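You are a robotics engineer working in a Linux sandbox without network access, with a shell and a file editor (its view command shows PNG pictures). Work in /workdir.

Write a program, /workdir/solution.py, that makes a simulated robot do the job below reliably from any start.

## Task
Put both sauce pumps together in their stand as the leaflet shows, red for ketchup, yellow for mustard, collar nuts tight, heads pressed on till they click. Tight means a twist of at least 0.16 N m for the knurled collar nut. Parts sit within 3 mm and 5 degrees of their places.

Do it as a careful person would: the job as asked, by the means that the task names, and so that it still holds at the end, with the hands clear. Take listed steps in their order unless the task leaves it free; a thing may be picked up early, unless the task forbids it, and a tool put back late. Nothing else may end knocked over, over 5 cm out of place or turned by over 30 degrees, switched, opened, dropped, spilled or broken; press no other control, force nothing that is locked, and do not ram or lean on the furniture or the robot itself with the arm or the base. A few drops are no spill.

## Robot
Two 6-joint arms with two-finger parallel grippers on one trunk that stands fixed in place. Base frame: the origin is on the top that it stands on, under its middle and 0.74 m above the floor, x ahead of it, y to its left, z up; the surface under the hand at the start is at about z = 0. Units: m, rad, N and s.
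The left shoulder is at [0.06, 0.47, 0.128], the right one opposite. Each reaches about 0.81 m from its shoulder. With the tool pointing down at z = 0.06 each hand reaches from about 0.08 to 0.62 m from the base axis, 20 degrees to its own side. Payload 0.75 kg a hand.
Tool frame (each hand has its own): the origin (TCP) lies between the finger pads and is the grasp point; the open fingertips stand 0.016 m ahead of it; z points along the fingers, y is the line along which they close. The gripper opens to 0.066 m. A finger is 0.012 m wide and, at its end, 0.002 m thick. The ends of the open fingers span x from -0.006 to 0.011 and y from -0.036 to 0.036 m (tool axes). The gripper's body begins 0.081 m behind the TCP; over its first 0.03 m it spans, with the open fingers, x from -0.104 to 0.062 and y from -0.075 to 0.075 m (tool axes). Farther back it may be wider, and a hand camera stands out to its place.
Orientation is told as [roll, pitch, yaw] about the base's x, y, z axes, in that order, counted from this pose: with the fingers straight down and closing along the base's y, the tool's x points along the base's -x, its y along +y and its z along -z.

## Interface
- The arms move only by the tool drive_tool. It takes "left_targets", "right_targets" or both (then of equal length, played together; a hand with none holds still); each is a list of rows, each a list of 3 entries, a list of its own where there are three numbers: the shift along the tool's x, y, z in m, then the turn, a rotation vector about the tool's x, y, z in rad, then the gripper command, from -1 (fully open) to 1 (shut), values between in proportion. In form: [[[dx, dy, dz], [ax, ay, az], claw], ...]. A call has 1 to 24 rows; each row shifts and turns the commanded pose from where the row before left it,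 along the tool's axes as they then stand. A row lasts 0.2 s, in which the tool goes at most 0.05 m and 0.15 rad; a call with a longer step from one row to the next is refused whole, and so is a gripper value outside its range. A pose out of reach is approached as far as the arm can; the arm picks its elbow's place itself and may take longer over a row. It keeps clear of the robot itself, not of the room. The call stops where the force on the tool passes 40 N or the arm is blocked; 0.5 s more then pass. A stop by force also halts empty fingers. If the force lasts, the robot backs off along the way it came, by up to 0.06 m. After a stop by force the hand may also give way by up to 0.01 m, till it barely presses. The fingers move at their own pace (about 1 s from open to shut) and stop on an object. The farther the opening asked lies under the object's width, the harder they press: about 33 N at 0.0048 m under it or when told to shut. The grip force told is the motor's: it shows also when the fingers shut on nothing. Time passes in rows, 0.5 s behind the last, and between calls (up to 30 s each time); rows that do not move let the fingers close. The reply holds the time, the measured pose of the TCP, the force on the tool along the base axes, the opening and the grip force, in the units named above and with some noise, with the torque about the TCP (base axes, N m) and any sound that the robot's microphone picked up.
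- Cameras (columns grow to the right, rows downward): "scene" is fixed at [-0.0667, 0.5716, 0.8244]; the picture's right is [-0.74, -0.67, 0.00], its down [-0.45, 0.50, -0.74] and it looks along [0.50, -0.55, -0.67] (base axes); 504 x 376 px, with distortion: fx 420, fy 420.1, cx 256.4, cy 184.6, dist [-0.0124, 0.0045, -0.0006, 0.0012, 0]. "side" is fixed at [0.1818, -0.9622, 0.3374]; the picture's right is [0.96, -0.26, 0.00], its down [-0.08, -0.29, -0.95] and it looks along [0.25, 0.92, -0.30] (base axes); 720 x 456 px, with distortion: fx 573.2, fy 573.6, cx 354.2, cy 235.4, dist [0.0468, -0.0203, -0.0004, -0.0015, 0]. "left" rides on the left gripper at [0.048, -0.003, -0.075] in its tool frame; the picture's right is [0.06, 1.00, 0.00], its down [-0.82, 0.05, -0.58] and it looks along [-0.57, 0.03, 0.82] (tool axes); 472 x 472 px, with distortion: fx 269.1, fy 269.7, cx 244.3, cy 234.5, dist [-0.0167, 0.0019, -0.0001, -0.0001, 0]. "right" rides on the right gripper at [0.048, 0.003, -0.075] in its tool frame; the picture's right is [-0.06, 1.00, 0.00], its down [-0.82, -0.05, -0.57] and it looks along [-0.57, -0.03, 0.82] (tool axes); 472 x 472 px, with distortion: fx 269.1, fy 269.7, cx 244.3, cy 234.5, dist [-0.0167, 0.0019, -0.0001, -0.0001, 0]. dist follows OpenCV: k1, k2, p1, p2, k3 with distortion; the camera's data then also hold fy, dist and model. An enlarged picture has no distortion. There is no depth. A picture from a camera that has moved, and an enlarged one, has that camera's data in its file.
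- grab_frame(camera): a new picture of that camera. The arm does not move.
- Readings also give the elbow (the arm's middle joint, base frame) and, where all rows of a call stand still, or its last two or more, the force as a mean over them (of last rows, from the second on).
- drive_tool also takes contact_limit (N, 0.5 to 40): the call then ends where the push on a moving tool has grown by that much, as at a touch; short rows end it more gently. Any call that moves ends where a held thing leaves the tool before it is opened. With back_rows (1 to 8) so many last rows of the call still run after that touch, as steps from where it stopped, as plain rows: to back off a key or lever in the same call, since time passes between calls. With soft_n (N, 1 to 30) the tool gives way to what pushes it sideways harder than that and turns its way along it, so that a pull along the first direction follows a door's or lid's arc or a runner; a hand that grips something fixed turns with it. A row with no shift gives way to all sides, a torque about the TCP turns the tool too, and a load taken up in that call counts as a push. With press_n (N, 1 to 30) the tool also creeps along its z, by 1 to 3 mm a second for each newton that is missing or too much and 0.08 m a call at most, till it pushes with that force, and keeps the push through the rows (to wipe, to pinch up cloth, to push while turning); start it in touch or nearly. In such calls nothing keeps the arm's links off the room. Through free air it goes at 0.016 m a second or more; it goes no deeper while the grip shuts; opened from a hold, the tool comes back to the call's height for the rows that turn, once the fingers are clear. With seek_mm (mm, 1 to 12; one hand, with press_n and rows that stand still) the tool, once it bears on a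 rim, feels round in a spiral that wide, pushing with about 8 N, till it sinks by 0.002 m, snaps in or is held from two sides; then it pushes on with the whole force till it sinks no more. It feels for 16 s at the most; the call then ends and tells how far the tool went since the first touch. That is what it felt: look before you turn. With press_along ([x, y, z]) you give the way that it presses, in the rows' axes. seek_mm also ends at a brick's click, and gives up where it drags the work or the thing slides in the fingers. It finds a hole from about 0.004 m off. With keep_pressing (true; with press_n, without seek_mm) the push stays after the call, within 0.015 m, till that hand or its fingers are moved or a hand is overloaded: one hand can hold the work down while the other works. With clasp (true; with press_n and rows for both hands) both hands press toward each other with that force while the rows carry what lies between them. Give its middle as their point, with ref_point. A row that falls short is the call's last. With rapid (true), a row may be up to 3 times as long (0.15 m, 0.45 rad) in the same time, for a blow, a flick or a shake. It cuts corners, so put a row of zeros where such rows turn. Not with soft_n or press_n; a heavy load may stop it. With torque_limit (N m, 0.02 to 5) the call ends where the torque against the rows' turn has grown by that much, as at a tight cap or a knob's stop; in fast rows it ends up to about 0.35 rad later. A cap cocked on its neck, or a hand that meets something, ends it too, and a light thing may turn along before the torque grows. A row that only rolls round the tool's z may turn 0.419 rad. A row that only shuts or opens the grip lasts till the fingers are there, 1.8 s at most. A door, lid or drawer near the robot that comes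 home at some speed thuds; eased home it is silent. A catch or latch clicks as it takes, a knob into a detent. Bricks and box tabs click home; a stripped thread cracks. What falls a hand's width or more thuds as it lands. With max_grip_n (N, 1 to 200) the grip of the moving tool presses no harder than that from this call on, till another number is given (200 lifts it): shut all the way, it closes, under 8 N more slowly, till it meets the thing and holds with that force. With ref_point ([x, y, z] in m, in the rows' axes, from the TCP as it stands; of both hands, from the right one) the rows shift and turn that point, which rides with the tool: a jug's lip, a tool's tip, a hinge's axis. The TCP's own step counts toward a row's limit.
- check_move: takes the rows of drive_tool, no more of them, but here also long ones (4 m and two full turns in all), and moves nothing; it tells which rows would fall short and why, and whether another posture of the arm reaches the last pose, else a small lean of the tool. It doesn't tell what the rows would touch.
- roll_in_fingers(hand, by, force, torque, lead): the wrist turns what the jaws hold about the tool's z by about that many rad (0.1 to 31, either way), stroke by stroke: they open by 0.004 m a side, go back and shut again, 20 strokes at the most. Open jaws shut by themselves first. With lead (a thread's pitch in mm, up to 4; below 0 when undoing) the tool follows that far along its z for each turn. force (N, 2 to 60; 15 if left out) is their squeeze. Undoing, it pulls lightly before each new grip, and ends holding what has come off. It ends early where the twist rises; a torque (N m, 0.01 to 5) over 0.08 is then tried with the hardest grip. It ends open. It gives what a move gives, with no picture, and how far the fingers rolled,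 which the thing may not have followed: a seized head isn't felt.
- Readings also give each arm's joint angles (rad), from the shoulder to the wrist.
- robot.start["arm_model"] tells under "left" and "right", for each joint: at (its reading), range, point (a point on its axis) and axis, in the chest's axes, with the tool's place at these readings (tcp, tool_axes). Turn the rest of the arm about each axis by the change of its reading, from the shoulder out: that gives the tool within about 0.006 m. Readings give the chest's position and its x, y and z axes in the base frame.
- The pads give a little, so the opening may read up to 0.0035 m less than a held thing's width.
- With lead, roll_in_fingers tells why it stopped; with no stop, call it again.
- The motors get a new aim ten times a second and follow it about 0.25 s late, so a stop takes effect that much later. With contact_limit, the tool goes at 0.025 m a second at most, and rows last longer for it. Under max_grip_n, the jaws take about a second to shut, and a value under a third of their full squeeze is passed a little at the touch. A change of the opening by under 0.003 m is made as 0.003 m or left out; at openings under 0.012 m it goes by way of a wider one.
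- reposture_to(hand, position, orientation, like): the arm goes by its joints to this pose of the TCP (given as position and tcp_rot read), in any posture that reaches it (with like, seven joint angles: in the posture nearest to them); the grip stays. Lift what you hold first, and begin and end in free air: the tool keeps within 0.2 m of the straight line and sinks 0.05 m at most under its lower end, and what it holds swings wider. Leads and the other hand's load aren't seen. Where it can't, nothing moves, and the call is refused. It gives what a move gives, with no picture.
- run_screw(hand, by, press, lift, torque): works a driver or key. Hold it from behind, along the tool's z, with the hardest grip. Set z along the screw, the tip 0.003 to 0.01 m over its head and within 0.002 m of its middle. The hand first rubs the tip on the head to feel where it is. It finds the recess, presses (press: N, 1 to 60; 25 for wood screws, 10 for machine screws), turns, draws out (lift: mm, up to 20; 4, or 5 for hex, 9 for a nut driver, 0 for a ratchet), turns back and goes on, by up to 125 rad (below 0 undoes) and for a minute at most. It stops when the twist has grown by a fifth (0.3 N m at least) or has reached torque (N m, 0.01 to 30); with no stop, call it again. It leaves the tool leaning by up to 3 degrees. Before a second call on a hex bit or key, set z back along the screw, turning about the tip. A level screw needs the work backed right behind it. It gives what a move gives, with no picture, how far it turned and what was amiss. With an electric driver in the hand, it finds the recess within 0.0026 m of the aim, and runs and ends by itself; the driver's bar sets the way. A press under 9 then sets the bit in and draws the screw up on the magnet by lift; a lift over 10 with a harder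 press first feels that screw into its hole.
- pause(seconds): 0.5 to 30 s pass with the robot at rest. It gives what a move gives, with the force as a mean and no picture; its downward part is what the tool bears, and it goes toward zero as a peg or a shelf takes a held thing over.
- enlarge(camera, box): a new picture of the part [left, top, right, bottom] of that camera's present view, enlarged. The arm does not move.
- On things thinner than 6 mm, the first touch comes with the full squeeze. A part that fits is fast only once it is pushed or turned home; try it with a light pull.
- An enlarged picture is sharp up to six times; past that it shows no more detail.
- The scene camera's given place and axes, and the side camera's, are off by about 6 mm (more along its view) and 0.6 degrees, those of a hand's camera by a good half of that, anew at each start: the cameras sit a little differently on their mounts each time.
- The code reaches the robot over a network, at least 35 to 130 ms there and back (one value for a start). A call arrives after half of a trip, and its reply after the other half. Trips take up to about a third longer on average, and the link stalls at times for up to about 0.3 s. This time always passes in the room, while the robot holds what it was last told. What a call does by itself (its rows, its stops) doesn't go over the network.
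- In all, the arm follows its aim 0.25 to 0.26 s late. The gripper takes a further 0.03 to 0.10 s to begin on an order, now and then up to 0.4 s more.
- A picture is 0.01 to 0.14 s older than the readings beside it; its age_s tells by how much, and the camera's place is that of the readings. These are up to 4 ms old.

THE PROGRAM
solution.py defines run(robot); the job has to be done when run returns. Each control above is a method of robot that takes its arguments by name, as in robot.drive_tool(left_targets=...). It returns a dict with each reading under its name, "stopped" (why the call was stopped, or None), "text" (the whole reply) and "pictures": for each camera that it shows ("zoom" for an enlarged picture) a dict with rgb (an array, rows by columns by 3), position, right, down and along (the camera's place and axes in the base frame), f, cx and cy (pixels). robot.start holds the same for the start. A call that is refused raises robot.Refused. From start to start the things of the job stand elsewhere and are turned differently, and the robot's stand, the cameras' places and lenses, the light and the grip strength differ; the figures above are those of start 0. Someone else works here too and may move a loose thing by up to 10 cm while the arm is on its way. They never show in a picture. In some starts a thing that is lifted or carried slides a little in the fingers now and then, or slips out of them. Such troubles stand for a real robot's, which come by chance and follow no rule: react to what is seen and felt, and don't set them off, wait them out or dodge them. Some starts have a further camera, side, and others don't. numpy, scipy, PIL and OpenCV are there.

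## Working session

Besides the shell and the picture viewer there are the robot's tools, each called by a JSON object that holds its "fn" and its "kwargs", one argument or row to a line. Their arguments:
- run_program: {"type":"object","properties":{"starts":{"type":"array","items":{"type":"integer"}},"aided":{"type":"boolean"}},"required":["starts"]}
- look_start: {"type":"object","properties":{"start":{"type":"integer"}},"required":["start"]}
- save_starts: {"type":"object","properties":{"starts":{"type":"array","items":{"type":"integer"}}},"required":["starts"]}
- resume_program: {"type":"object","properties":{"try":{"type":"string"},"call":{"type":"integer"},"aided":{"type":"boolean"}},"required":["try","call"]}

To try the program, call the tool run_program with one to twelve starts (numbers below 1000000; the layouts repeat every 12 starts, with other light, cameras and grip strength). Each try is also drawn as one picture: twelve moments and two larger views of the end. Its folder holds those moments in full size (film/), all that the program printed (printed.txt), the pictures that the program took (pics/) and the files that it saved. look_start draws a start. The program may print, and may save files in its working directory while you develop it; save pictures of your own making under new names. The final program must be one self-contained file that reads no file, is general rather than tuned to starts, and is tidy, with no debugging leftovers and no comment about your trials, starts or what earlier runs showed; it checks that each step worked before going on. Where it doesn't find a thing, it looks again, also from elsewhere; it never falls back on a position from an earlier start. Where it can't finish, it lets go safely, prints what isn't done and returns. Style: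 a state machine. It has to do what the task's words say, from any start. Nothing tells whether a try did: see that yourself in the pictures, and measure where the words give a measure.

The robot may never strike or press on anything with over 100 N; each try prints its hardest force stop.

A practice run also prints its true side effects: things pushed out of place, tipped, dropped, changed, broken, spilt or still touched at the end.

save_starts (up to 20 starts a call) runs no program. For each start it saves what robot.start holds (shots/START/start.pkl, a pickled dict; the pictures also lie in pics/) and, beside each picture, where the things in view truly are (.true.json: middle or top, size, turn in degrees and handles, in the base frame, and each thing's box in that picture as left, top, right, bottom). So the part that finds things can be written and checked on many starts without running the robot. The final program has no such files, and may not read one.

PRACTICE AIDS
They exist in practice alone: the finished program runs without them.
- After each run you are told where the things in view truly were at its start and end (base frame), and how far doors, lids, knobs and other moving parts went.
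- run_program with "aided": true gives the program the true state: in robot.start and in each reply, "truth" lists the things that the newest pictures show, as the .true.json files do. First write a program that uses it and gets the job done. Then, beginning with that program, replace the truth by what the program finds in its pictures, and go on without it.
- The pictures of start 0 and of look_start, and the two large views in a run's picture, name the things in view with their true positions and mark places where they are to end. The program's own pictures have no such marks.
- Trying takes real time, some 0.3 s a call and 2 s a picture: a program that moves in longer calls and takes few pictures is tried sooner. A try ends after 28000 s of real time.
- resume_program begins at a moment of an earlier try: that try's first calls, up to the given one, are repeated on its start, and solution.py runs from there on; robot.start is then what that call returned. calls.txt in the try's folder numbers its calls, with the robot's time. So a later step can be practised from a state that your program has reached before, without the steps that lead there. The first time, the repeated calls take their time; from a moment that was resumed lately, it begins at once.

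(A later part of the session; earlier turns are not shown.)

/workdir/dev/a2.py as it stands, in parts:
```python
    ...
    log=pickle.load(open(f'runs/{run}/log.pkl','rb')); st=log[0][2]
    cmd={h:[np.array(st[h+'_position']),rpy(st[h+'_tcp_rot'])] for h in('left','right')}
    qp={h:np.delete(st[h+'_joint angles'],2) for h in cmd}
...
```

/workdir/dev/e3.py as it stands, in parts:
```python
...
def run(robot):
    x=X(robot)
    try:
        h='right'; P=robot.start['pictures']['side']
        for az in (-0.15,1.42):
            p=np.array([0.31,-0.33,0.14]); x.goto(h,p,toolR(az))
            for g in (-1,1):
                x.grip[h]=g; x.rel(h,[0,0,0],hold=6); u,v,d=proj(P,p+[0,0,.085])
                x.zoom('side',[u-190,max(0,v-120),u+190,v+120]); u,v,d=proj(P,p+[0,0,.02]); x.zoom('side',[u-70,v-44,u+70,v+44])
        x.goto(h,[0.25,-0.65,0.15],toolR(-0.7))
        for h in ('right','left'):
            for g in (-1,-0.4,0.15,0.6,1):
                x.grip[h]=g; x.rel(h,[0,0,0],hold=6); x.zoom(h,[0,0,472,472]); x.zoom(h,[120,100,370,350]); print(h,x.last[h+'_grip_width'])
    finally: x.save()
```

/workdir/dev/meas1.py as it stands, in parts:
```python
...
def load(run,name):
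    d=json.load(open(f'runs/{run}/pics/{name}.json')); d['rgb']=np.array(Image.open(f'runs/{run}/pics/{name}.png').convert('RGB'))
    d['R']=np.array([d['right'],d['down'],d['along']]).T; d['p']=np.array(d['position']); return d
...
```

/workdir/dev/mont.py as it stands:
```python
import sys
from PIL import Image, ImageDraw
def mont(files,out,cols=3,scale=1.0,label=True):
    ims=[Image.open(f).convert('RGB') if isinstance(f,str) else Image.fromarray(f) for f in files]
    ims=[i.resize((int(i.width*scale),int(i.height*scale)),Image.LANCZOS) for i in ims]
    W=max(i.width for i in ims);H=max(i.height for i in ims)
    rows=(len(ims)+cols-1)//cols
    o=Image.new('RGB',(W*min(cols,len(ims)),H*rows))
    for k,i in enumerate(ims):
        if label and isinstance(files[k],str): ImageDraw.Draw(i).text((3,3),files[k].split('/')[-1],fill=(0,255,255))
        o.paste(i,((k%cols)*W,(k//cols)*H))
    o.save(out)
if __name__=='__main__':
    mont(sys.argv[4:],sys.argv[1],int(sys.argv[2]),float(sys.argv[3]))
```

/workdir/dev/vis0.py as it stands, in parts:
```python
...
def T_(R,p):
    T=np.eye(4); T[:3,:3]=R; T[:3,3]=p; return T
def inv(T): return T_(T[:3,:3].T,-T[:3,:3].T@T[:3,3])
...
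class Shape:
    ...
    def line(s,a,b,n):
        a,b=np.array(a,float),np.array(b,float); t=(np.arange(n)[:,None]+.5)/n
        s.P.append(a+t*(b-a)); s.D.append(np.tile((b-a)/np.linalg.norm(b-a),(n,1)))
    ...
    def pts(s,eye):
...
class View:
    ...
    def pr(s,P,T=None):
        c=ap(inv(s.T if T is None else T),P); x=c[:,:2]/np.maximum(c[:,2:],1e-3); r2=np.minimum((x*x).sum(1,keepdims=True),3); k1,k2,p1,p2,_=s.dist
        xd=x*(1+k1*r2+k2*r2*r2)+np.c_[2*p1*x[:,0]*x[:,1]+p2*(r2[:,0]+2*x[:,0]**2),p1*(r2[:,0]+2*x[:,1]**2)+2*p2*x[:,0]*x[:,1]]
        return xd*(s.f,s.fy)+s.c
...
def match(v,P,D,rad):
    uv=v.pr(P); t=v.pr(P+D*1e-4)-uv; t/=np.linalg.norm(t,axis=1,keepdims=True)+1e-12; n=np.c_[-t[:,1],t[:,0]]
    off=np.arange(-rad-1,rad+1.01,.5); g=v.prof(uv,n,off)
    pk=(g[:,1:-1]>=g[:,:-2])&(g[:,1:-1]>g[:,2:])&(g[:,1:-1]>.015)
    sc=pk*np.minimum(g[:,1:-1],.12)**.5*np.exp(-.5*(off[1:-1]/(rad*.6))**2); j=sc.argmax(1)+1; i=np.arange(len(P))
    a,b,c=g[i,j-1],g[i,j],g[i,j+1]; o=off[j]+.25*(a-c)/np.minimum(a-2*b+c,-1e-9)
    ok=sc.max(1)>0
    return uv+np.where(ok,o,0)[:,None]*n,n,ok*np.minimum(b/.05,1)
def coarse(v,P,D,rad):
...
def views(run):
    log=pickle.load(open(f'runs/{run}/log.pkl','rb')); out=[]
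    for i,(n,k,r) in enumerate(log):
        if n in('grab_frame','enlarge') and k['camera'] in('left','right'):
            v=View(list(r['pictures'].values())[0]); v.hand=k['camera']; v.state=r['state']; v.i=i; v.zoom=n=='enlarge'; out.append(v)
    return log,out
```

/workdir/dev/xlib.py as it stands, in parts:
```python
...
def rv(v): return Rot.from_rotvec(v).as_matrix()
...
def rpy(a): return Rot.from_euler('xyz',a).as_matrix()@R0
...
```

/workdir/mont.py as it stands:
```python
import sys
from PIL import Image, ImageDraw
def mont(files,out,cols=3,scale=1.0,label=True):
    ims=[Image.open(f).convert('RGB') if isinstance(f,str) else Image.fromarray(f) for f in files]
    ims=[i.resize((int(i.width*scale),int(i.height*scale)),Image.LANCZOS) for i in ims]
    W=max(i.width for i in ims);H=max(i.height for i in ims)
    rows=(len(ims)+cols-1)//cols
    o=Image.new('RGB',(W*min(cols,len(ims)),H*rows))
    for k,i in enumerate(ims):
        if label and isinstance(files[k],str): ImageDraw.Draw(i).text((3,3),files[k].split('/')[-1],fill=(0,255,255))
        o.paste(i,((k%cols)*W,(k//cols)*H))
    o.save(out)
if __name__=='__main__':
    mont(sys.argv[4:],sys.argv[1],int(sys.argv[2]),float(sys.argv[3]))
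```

View /workdir/v/a.png

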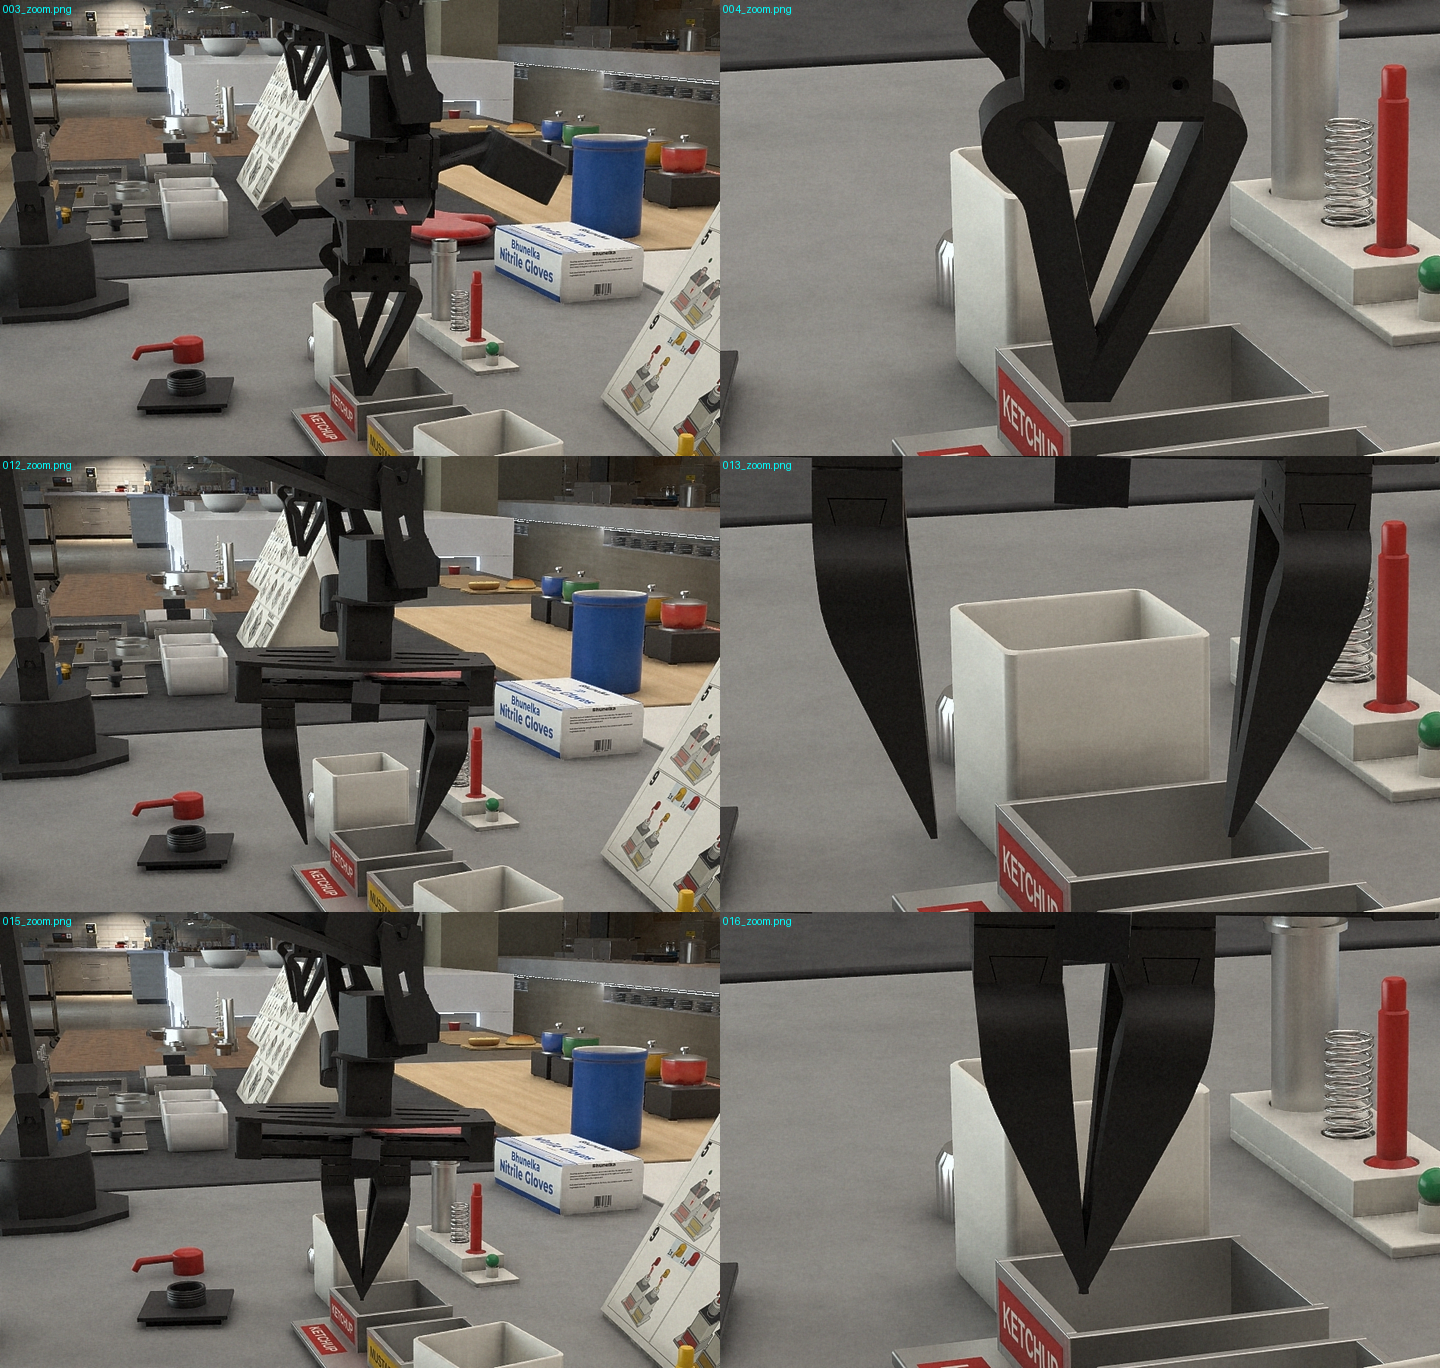

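View /workdir/v/b.png

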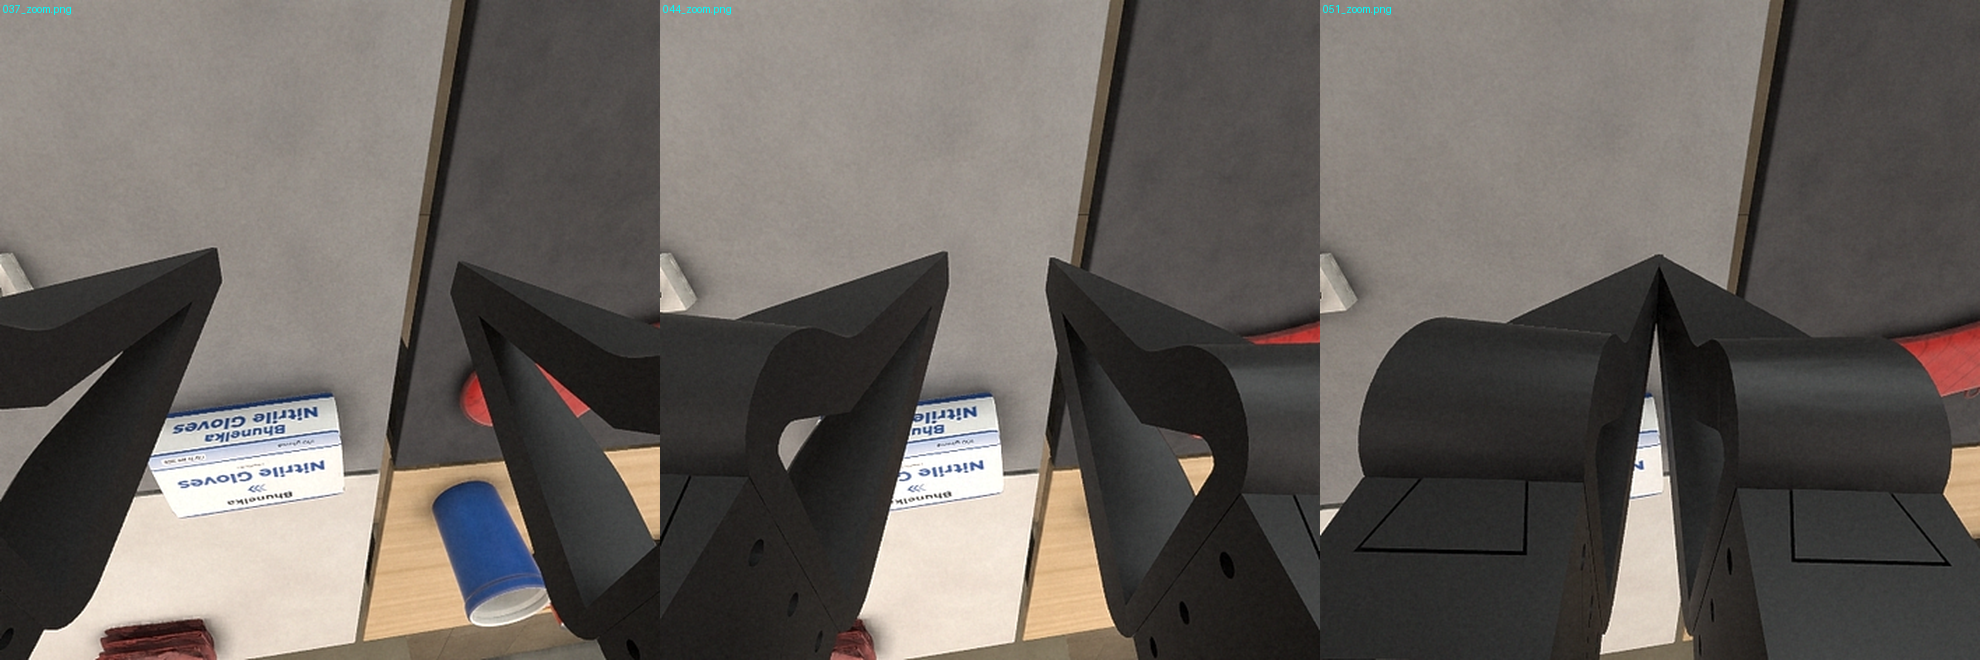

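```bash
cd /workdir
cat > dev/meas6.py <<'EOF'
from vis0 import *
from mont import mont
np.set_printoptions(precision=2)
log,V=views('006_start0'); items=[]
def tool(st,h): return T_(rpy(st[h+'_tcp_rot']),st[h+'_position'])
for v in V:
    v.T=inv(tool(v.state,v.hand))@v.T0; v.w=v.state[v.hand+'_grip_width']; v.g=['left','right'].index(v.hand)
    if v.w>.02: items.append(v)
print(items[0].T,items[-1].T)
for s in range(1,12):
    st=pickle.load(open(f'shots/{s}/start.pkl','rb'))
    for k,h in enumerate(('left','right')):
        v=View(st['pictures'][h]); v.T=inv(tool(st,h))@v.T0; v.w=st[h+'_grip_width']; v.g=2*s+k; items.append(v)
print(np.array([v.T[:3,3] for v in items[-8:]])*1000)
def lines(a,w):
    xa,xb,y0,l3x,l3y,yo,l1x,l1y=a; s=Shape(); z=.016
    for g in(-1,1):
        s.line((xa-.001,g*(w/2+y0),z),(xb+.001,g*(w/2+y0),z),10)
        s.line((xb+l3x*.002,g*(w/2+y0+l3y*.002),z-.002),(xb+l3x*.05,g*(w/2+y0+l3y*.05),z-.05),25)
        s.line((xa+l1x*.002,g*(w/2+yo+l1y*.002),z-.002),(xa+l1x*.028,g*(w/2+yo+l1y*.028),z-.028),25)
    return s
a=np.array([.008,-.003,0,-.45,.09,.002,.3,.45]); E=np.zeros((24,6)); base=[v.T.copy() for v in items]
def cam(i,e): return T_(rv(e[3:])@base[i][:3,:3],base[i][:3,3]+e[:3])
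for i,v in enumerate(items):
    if not E[v.g].any():
        P,D=lines(a,v.w).pts(None); best=None
        for dz in np.arange(-12,13,3)*1e-3:
            e=np.r_[base[i][:3,2]*dz,0,0,0]; v.T=cam(i,e); uv,sh,sc=coarse(v,P,D,25)
            if best is None or sc>best[0]: best=(sc,e,uv,sh)
        E[v.g]=least_squares(lambda e:np.r_[(v.pr(P,cam(i,e))-best[2]-best[3]).ravel(),e[3:]*1e4],best[1]).x
for rad in (12,10,8,6,4,3,2,2):
    M=[]
    for i,v in enumerate(items):
        v.T=cam(i,E[v.g]); P,D=lines(a,v.w).pts(None); q,n,w=match(v,P,D,rad); uv=v.pr(P); M.append((q,n,w*((uv>3)&(uv<468)).all(1)))
    def res(x):
        e=x[8:].reshape(-1,6); o=[((v.pr(lines(x[:8],v.w).pts(None)[0],cam(i,e[v.g]))-q)*n).sum(1)*w/(rad*.3) for i,(v,(q,n,w)) in enumerate(zip(items,M))]
        return np.r_[np.concatenate(o),(e/np.r_[[.004]*3,[.006]*3]).ravel()*.7,(x[0]+x[1]-.005)/.001]
    o=least_squares(res,np.r_[a,E.ravel()],loss='soft_l1',x_scale=np.r_[[.001]*3,.05,.05,.001,.05,.05,[.002]*144],max_nfev=4); a=o.x[:8]; E=o.x[8:].reshape(-1,6)
    print(rad,a*1000,np.median(abs(o.fun))*rad*.3)
loc=np.array([np.r_[base[[v.g for v in items].index(g)][:3,:3].T@E[g,:3]*1000,E[g,3:]*57.3] for g in range(24)]); print(loc[:4],loc.mean(0),loc.std(0), E[:2]*1000)
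ims=[]
for i in (1,10,14,23):
    v=items[i]; v.T=cam(i,E[v.g]); im=cv2.resize(v.rgb,None,fx=1,fy=1)
    for u in v.pr(lines(a,v.w).pts(None)[0]): cv2.circle(im,tuple(np.round(u*8).astype(int)),6,(0,255,255),-1,cv2.LINE_AA,3)
    ims.append(im[:380])
mont(ims,'v/a.png',4)
EOF
time python3 dev/meas6.py
```

```text
[[-0.06 -0.82 -0.57  0.05]
 [ 1.   -0.05 -0.04  0.  ]
 [ 0.   -0.57  0.82 -0.08]
 [ 0.    0.    0.    1.  ]] [[ 0.06 -0.82 -0.57  0.05]
 [ 1.    0.05  0.03 -0.  ]
 [ 0.   -0.57  0.82 -0.07]
 [ 0.    0.    0.    1.  ]]
[[ 47.54  -2.3  -73.81]
 [ 47.76   2.27 -75.76]
 [ 47.42  -2.25 -74.21]
 [ 47.46   2.3  -75.44]
 [ 47.33  -2.21 -73.85]
 [ 47.56   2.27 -75.85]
 [ 47.75  -2.23 -73.96]
 [ 47.76   2.05 -75.55]]
12 [   8.12   -3.57    0.36 -331.97   80.7    -4.    134.22  911.7 ] 0.9086123136605
10 [   8.58   -2.48   -0.13 -411.11  115.44   -3.59   83.05  877.44] 0.6984923180050855
8 [   6.05   -3.07    0.16 -335.5    86.76    4.84  392.4  -212.43] 0.37534074205311513
6 [   7.54   -1.8    -0.05 -356.44   98.87    3.83  365.44 -113.52] 0.21152797867289633
4 [   7.53   -1.82   -0.02 -354.98   98.45    3.73  328.1    21.35] 0.24541326306949435
3 [   7.52   -1.82   -0.02 -354.91   98.42    3.77  287.8   158.14] 0.22916712436405007
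2 [   7.75   -2.13   -0.06 -360.98  101.13    1.98  206.72  414.34] 0.1855949424428998
2 [   7.76   -2.18   -0.06 -359.05  100.65    1.83  205.2   422.07] 0.16310326668662425
[[ -0.33   1.47  -4.06  -0.48   0.34  -0.29]
 [  2.35  -2.19   6.66   0.32  -0.06   0.5 ]
 [  1.     5.8  -10.51  -1.58   0.13  -0.64]
 [ -0.58   3.3   -4.73   0.42   0.31  -0.57]] [-1.06  1.21 -4.09 -0.13  0.03 -0.16] [3.22 2.92 6.3  0.59 0.38 0.68] [[ 1.1  -0.39 -4.17 -8.38  5.99 -5.13]
 [-2.17  2.22  6.71  5.51 -1.08  8.71]]
real	0m24.175s
user	0m27.009s
sys	0m1.240s
```

View /workdir/v/a.png

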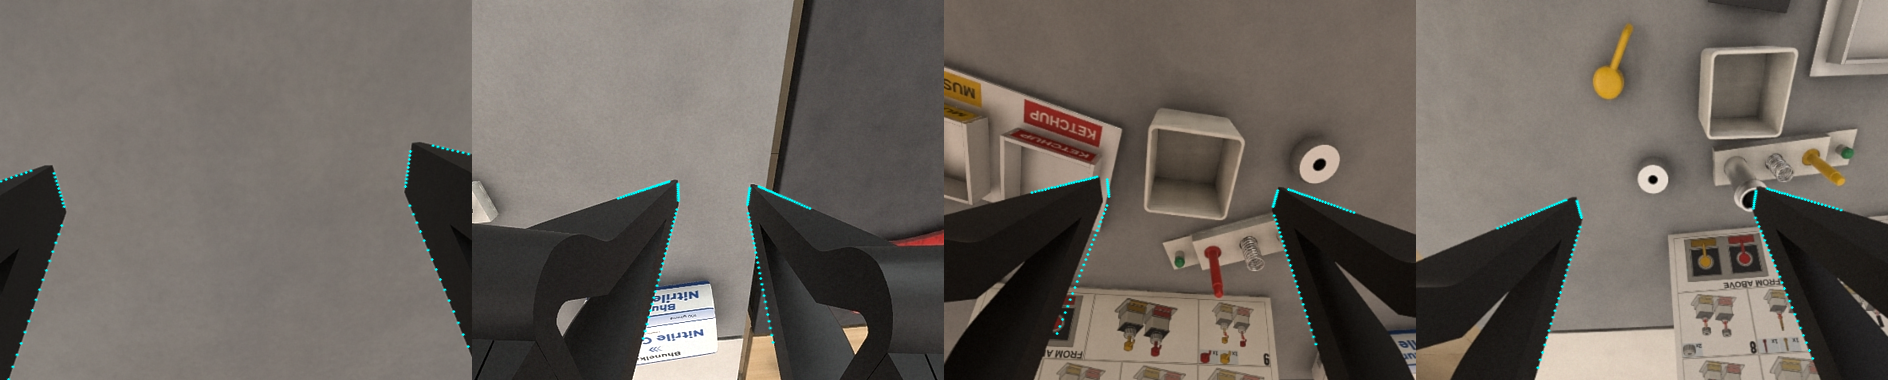

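```bash
cd /workdir; mkdir -p src
cat > build.sh <<'EOF'
#!/bin/bash
cd /workdir
python3 - "$@" <<'PY'
import sys,glob
parts=[open(f).read().strip('\n') for f in sorted(glob.glob('src/*.py'))+sys.argv[1:]]
open('solution.py','w').write('\n\n\n'.join(parts)+'\n')
PY
python3 -m py_compile solution.py
EOF
chmod +x build.sh
cat > src/00_head.py <<'EOF'
"""Twin sauce pump: puts both pumps together in their stand, in the leaflet's order.

The hand cameras find each part by fitting a model of its edges.  A Kalman filter joins these
fits into one map of the parts and learns on the way how far each arm truly lies from its
readings.  A state machine (class Job) picks, carries, sets in and checks one part after another.
Lengths are in m and angles in rad unless a name says otherwise.
"""
import itertools
import math

import cv2
import numpy as np
from scipy.spatial.transform import Rotation

MM = 0.001
DEG = math.pi / 180
X, Y, Z = np.eye(3)


class Trouble(Exception):
    """A step did not work; the text tells what was found."""
EOF
cat > src/10_geometry.py <<'EOF'
# ---------------------------------------------------------------- rigid motions (4 x 4 matrices)

def norm(v):
    return float(np.linalg.norm(v))


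def unit(v):
    return np.asarray(v, float) / max(norm(v), 1e-12)


def wrap(angle, period=2 * math.pi):
    return (angle + period / 2) % period - period / 2


def skew(v):
    return np.array([[0, -v[2], v[1]], [v[2], 0, -v[0]], [-v[1], v[0], 0]])


def rot(vector):
    return cv2.Rodrigues(np.asarray(vector, float))[0]


def rotvec(matrix):
    return Rotation.from_matrix(matrix[:3, :3]).as_rotvec()


def pose(point=(0, 0, 0), axes=np.eye(3)):
    out = np.eye(4)
    out[:3, :3], out[:3, 3] = axes, point
    return out


def flat(x=0.0, y=0.0, z=0.0, yaw=0.0):
    return pose((x, y, z), rot(Z * yaw))


def inv(frame):
    return pose(-frame[:3, :3].T @ frame[:3, 3], frame[:3, :3].T)


def apply(frame, points):
    return np.asarray(points) @ frame[:3, :3].T + frame[:3, 3]


def nudge(frame, step):
    """The frame shifted by step[:3] and turned about its own origin by step[3:], in outer axes."""
    return pose(frame[:3, 3] + step[:3], rot(step[3:]) @ frame[:3, :3])


def between(start, end):
    """The step that nudges start onto end."""
    return np.r_[end[:3, 3] - start[:3, 3], rotvec(end[:3, :3] @ start[:3, :3].T)]


def shifted(frame, shift):
    return pose(frame[:3, 3] + shift, frame[:3, :3])


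def lever(offset):
    """Turns a step of a frame into the step of a point fixed to it at this offset."""
    out = np.eye(6)
    out[:3, 3:] = -skew(offset)
    return out


def both(axes):
    return np.kron(np.eye(2), axes[:3, :3])


def spread(*sigmas):
    return np.diag(np.square(sigmas))


def heading(vector):
    return math.atan2(vector[1], vector[0])


def lean(frame):
    """How far the frame's z is from straight up."""
    return math.acos(min(1.0, frame[2, 2]))


DOWN = np.diag([-1.0, 1.0, -1.0])


def tool_axes(azimuth, tilt=0.0):
    """Fingers down, leaning by tilt toward azimuth; the camera looks that way too."""
    return rot(Z * azimuth) @ rot(-Y * tilt) @ DOWN
EOF
cat > src/20_kinematics.py <<'EOF'
# ---------------------------------------------------------------- one arm's joints

class Chain:
    """Six joints: waist, shoulder, elbow and a wrist whose three axes meet in one point."""

    def __init__(self, model, chest):
        self.used = [i for i, axis in enumerate(model["axis"]) if any(axis)]
        self.limits = np.array(model["range"])[self.used]
        self.axes = np.array([unit(model["axis"][i]) for i in self.used])
        self.points = np.array(model["point"])[self.used] + chest
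        self.tool = pose(np.add(model["tcp"], chest), Rotation.from_matrix(np.transpose(model["tool_axes"])).as_matrix())
        axes, self.points, self.tool = self.links(-np.array(model["at"])[self.used])
        self.axes = np.round(axes)
        self.signs = self.axes.sum(1)
        self.shoulder, elbow, self.wrist = self.points[[1, 2, 4]]
        self.upper, self.fore = elbow - self.shoulder, self.wrist - elbow
        self.span = norm(self.upper) + norm(self.fore)

    def links(self, joints):
        """Every joint's axis and place, and the tool's pose."""
        frame, axes, points = np.eye(4), [], []
        for axis, point, angle in zip(self.axes, self.points, joints):
            axes.append(frame[:3, :3] @ axis)
            points.append(apply(frame, point))
            turn = rot(axis * angle)
            frame = frame @ pose(point - turn @ point, turn)
        return np.array(axes), np.array(points), frame @ self.tool

    def forward(self, joints):
        return self.links(joints)[2]

    def inverse(self, goal):
        """Joints for a tool pose with the elbow up and the wrist unflipped; None if out of reach."""
        motion = goal @ inv(self.tool)
        to_wrist = apply(motion, self.wrist) - self.shoulder
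        a, b, c = norm(self.upper), norm(self.fore), norm(to_wrist)
        if not abs(a - b) + 0.05 < c < a + b - 0.002:
            return None
        waist = heading(to_wrist)
        rise = math.atan2(to_wrist[2], math.hypot(*to_wrist[:2]))
        upper = rise + math.acos((a * a + c * c - b * b) / (2 * a * c))
        fore = rise - math.acos((b * b + c * c - a * a) / (2 * b * c))
        shoulder = math.atan2(self.upper[2], self.upper[0]) - upper
        elbow = math.atan2(self.fore[2], self.fore[0]) - fore - shoulder
        hand = (rot(Z * waist) @ rot(Y * (shoulder + elbow))).T @ motion[:3, :3]
        along = int(np.argmax(abs(self.axes[3])))
        angles = Rotation.from_matrix(hand).as_euler("XYX" if along == 0 else "ZYZ")
        return np.r_[waist, shoulder, elbow, angles] * self.signs

    def room(self, joints):
        """How far the joints are from their nearest end."""
        return float(np.minimum(joints - self.limits[:, 0], self.limits[:, 1] - joints).min())
EOF
cat > dev/e4.py <<'EOF'
import pickle
def run(robot):
    st=robot.start; out=[]
    for h in ('right','left'):
        ch=Chain(st['arm_model'][h],np.array(st['chest position']))
        def rd(r): return pose(r[h+'_position'],Rotation.from_euler('xyz',r[h+'_tcp_rot']).as_matrix()@DOWN)
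        cmd=[rd(st)]
        def go(qs,hold=0):
            rows=[]
            for q in qs:
                T=ch.forward(q); d=inv(cmd[0])@T; rows.append([d[:3,3].tolist(),rotvec(d).tolist(),-1]); cmd[0]=T
            rows+=[[[0,0,0],[0,0,0],-1]]*hold
            for i in range(0,len(rows),24): r=robot.drive_tool(**{h+'_targets':rows[i:i+24]})
            out.append((h,qs[-1],ch.inverse(rd(r)),r[h+'_joint angles'],r[h+'_force'],r[h+'_moment'],r['t'],len(qs),hold))
        q=ch.inverse(cmd[0])
        P=[(0.33,0.14,0),(0.5,0.2,0),(0.45,0.19,0.5)] if h=='right' else [(0.68,0.2,0.9)]
        for rad,z,t in P:
            az=0.8 if h=='right' else -1.05
            g=ch.inverse(pose((ch.shoulder[0]+rad*np.cos(az),ch.shoulder[1]+rad*np.sin(az),z),tool_axes(az,t)))
            go(list(np.linspace(q,g,20)[1:])); q=g
            for j,s in ((0,.003),(1,.008),(2,.008),(3,.004),(4,.004)):
                for d in [-1]*3+[1]*8+[-1]*8+[1]*3:
                    q=q.copy(); q[j]+=d*s; go([q])
    pickle.dump(out,open('hyst.pkl','wb'))
EOF
./build.sh dev/e4.py; python3 - <<'EOF'
import pickle,numpy as np
from solution import *
np.set_printoptions(precision=4,suppress=True)
st=pickle.load(open('shots/0/start.pkl','rb'))
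for h in ('left','right'):
    ch=Chain(st['arm_model'][h],np.array(st['chest position']))
    T=pose(st[h+'_position'],Rotation.from_euler('xyz',st[h+'_tcp_rot']).as_matrix()@DOWN)
    print(ch.axes.tolist(),ch.upper,ch.fore,ch.tool[:3,3]-ch.wrist,ch.inverse(T),st[h+'_joint angles'])
    q=np.array([.5,.3,1.2,.4,1.,-.7]); print(ch.inverse(ch.forward(q)))
EOF
```

```text
[[0.0, 0.0, -1.0], [0.0, 1.0, 0.0], [0.0, 1.0, -0.0], [-0.0, 0.0, -1.0], [0.0, 1.0, 0.0], [-0.0, 0.0, -1.0]] [0.0596 0.     0.3   ] [-0.  -0.   0.3] [-0.0001 -0.      0.1997] [ 0.0033 -0.0611  1.5195 -0.002   1.6979  0.0001] [0.003, -0.061, 0.0, 1.52, -0.002, 1.696, 0.002]
[ 0.5001  0.3     1.1999  0.3999  1.     -0.6999]
[[0.0, 0.0, 1.0], [0.0, 1.0, 0.0], [0.0, 1.0, 0.0], [0.0, -0.0, 1.0], [0.0, 1.0, 0.0], [0.0, -0.0, 1.0]] [ 0.0596 -0.      0.3   ] [-0.0001  0.      0.3001] [-0.      0.      0.1998] [ 0.2349 -0.2754  1.7227 -0.0019  1.7078  0.2339] [0.236, -0.274, 0.0, 1.723, -0.002, 1.709, 0.234]
[ 0.5     0.3     1.2001  0.4     1.     -0.7   ]
```

{"fn": "run_program", "kwargs": {
  "starts": [0],
  "aided": true
}}

```text
start 0: the program ran to its end; ended at 366 s after 444 calls; force stops 0; side effects: none; picture: runs/007_start0/film.png
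truly, at the start (base frame, m): pump stand middle [0.375, -0.144, 0.021], turned -85.0 degrees; sauce jar middle [0.378, 0.032, 0.04], turned -84.0 degrees; jar lid middle [0.213, 0.03, 0.014], turned -100.0 degrees; pump barrel middle [0.508, 0.196, 0.057], turned -85.0 degrees; valve ball middle [0.52, 0.056, 0.022], turned -85.0 degrees; pump spring middle [0.512, 0.146, 0.033], turned -85.0 degrees; red piston middle [0.516, 0.1, 0.049], turned -85.0 degrees; sauce jar middle [0.391, -0.323, 0.04], turned -77.0 degrees; jar lid middle [0.191, -0.341, 0.014], turned -76.0 degrees; pump barrel middle [0.502, -0.486, 0.057], turned -89.0 degrees; valve ball middle [0.498, -0.346, 0.022], turned -89.0 degrees; pump spring middle [0.501, -0.436, 0.033], turned -89.0 degrees; yellow piston middle [0.5, -0.39, 0.049], turned -89.0 degrees; knurled collar nut middle [0.366, 0.139, 0.013], turned -64.0 degrees; red pump head middle [0.2, 0.165, 0.012], turned -80.0 degrees; knurled collar nut middle [0.365, -0.489, 0.013], turned -108.0 degrees
truly, at the end (base frame, m): pump stand middle [0.375, -0.144, 0.021], turned -85.0 degrees; sauce jar middle [0.378, 0.032, 0.04], turned -84.0 degrees; jar lid middle [0.213, 0.03, 0.014], turned -100.0 degrees; pump barrel middle [0.508, 0.196, 0.057], turned -85.0 degrees; valve ball middle [0.52, 0.056, 0.022], turned -85.0 degrees; pump spring middle [0.512, 0.146, 0.033], turned -85.0 degrees; red piston middle [0.516, 0.1, 0.049], turned -85.0 degrees; sauce jar middle [0.391, -0.323, 0.04], turned -77.0 degrees; jar lid middle [0.191, -0.341, 0.014], turned -76.0 degrees; pump barrel middle [0.502, -0.486, 0.057], turned -89.0 degrees; valve ball middle [0.498, -0.346, 0.022], turned -89.0 degrees; pump spring middle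 [0.501, -0.436, 0.033], turned -89.0 degrees; yellow piston middle [0.5, -0.39, 0.049], turned -89.0 degrees; knurled collar nut middle [0.366, 0.139, 0.013], turned -64.0 degrees; red pump head middle [0.2, 0.165, 0.012], turned -80.0 degrees; knurled collar nut middle [0.365, -0.489, 0.013], turned -108.0 degrees
```

```bash
cd /workdir; python3 - <<'EOF'
import pickle,numpy as np
np.set_printoptions(linewidth=220,formatter={'float':lambda x:'%4.0f'%x})
o=pickle.load(open('runs/007_start0/hyst.pkl','rb'))
for p in range(4):
    b=o[p*111:(p+1)*111]; print(b[0][0],np.round(b[0][1],2).tolist(),'lag',(b[0][2]-b[0][1])*1000)
    for j in range(5):
        L=np.array([(r[2]-r[1])*1000 for r in b[1+22*j:23+22*j]]); print('  ',j,L[:,j], 'others',np.ptp(L,axis=0))
EOF
```

```text
right [0.8, -0.05, 1.93, 0.0, 1.26, -0.0] lag [  -0   -7  -10   -5   11    4]
   0 [   2    2    2   -1   -3   -2    1    1   -2   -1   -0    3    6    5    4    3    2    5    5    2   -1   -0] others [   9    6    4    0    4    7]
   1 [   7   16   20    7   -1   -3   -2   -3   -3   -3   -3    7   15   19   20   21   22   20   21   12    4   -5] others [   3   27    5    4    7    7]
   2 [   5    9    4   -3  -11  -10   -9  -12   -6   -9   -9    0    8    6    6    8    6    5    7   -1   -5   -9] others [   2    3   21    0    7    6]
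   3 [  -1   -5   -1   -5   -9   -7  -11  -10  -10  -14  -13   -9   -5   -5   -4   -0   -5   -1   -5   -9   -8  -12] others [   2    3    5   14    4    7]
   4 [   5    9    6    2   -2    1   -3   -0   -4   -3   -2    2    8    7   11   11    7    7   11    5    1   -3] others [   2    2    3    6   15    6]
right [0.8, 0.53, 0.9, 0.0, 1.72, -0.0] lag [  -0    4   -1   -5    4   -1]
   0 [   3    5    4    1   -1   -2   -2   -1    1   -0   -0    3    6    6    6    4    6    4    4    1    0   -1] others [   7    9   17    1   12    5]
   1 [  22   30   38   31   23   13    7    9    8   11    9   23   31   38   40   40   43   38   42   34   26   18] others [   1   35   17    4   16    3]
   2 [ -23  -17  -15  -16  -10  -19  -22  -17  -17  -27  -26  -14  -12   -2   -3   -0  -16   -9   -3  -12   -5  -11] others [   1    4   27    4   18    5]
   3 [  -5   -1   -3   -7   -8  -12  -11  -11  -12  -11  -10   -6   -2   -8   -4   -7   -5   -1   -4   -8   -8  -12] others [   1    2    4   11    7    5]
   4 [  12    4    8    4   -0    2    1    3   -0   10    6   10    9   13   12   16   19   15   11    5    8    4] others [   1    2   10    7   19    4]
right [0.8, 0.0, 1.78, 0.0, 0.86, -0.0] lag [   3   17   -3  -13    6    9]
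   0 [   7    6    5    2    3    2   -2   -3   -2   -4   -1    2    4    3    6    4    3    5    4    1   -1    1] others [  11    2    2   12    7   16]
   1 [  21   19   25   15    8    1   -2   -5   -3   -1    1    9   17   24   20   23   23   20   22   15    5   -2] others [   3   30    3   10    7   17]
   2 [   6    4    5   -4   -9  -10   -6   -7  -10   -9   -8    0    8   10    5    8    8    7    5   -1   -9   -9] others [   5    4   20   12    6   18]
   3 [  -5   -7   -3   -7   -5   -9  -13  -15  -15  -12  -16  -12   -8   -4   -8   -7  -10   -9   -6  -16  -13  -17] others [   3    2    8   14    6   13]
   4 [   3    7    9    2    3   -1    0   -4   -6    4   -0    6    6    8    5    7    4    8    5    2   -2   -6] others [   2    2    2    8   15   11]
left [1.05, 0.63, 0.99, -0.0, 0.63, -0.0] lag [ -63   -7   18  -19    3   66]
   0 [ -60  -57  -54  -57  -60  -62  -65  -69  -72  -74  -76  -74  -71  -68  -65  -62  -59  -55  -53  -56  -59  -63] others [  23    6   10   19   16   16]
   1 [  13   22   29   22   13    5   -3   -7  -10  -15   -3    5   12   21   29   36   44   51   57   49   40   32] others [  19   72   12   17   23   60]
   2 [   6   11   10    1   -7   -4  -14  -13  -13  -15  -15   -8    0    4   10   15    7   13   10    1   -4   -5] others [   4   15   30   12   23   30]
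   3 [ -18  -29  -25  -29  -29  -33  -30  -28  -32  -33  -37  -33  -29  -31  -23  -19  -15  -11  -15  -19  -23  -27] others [   2    2    4   27   10   17]
   4 [   8   12   16    8    8    7    3   13    9    1    4    8   12   11   15   19   19   23   18   15    0    9] others [   2    2    7    8   23   12]
```

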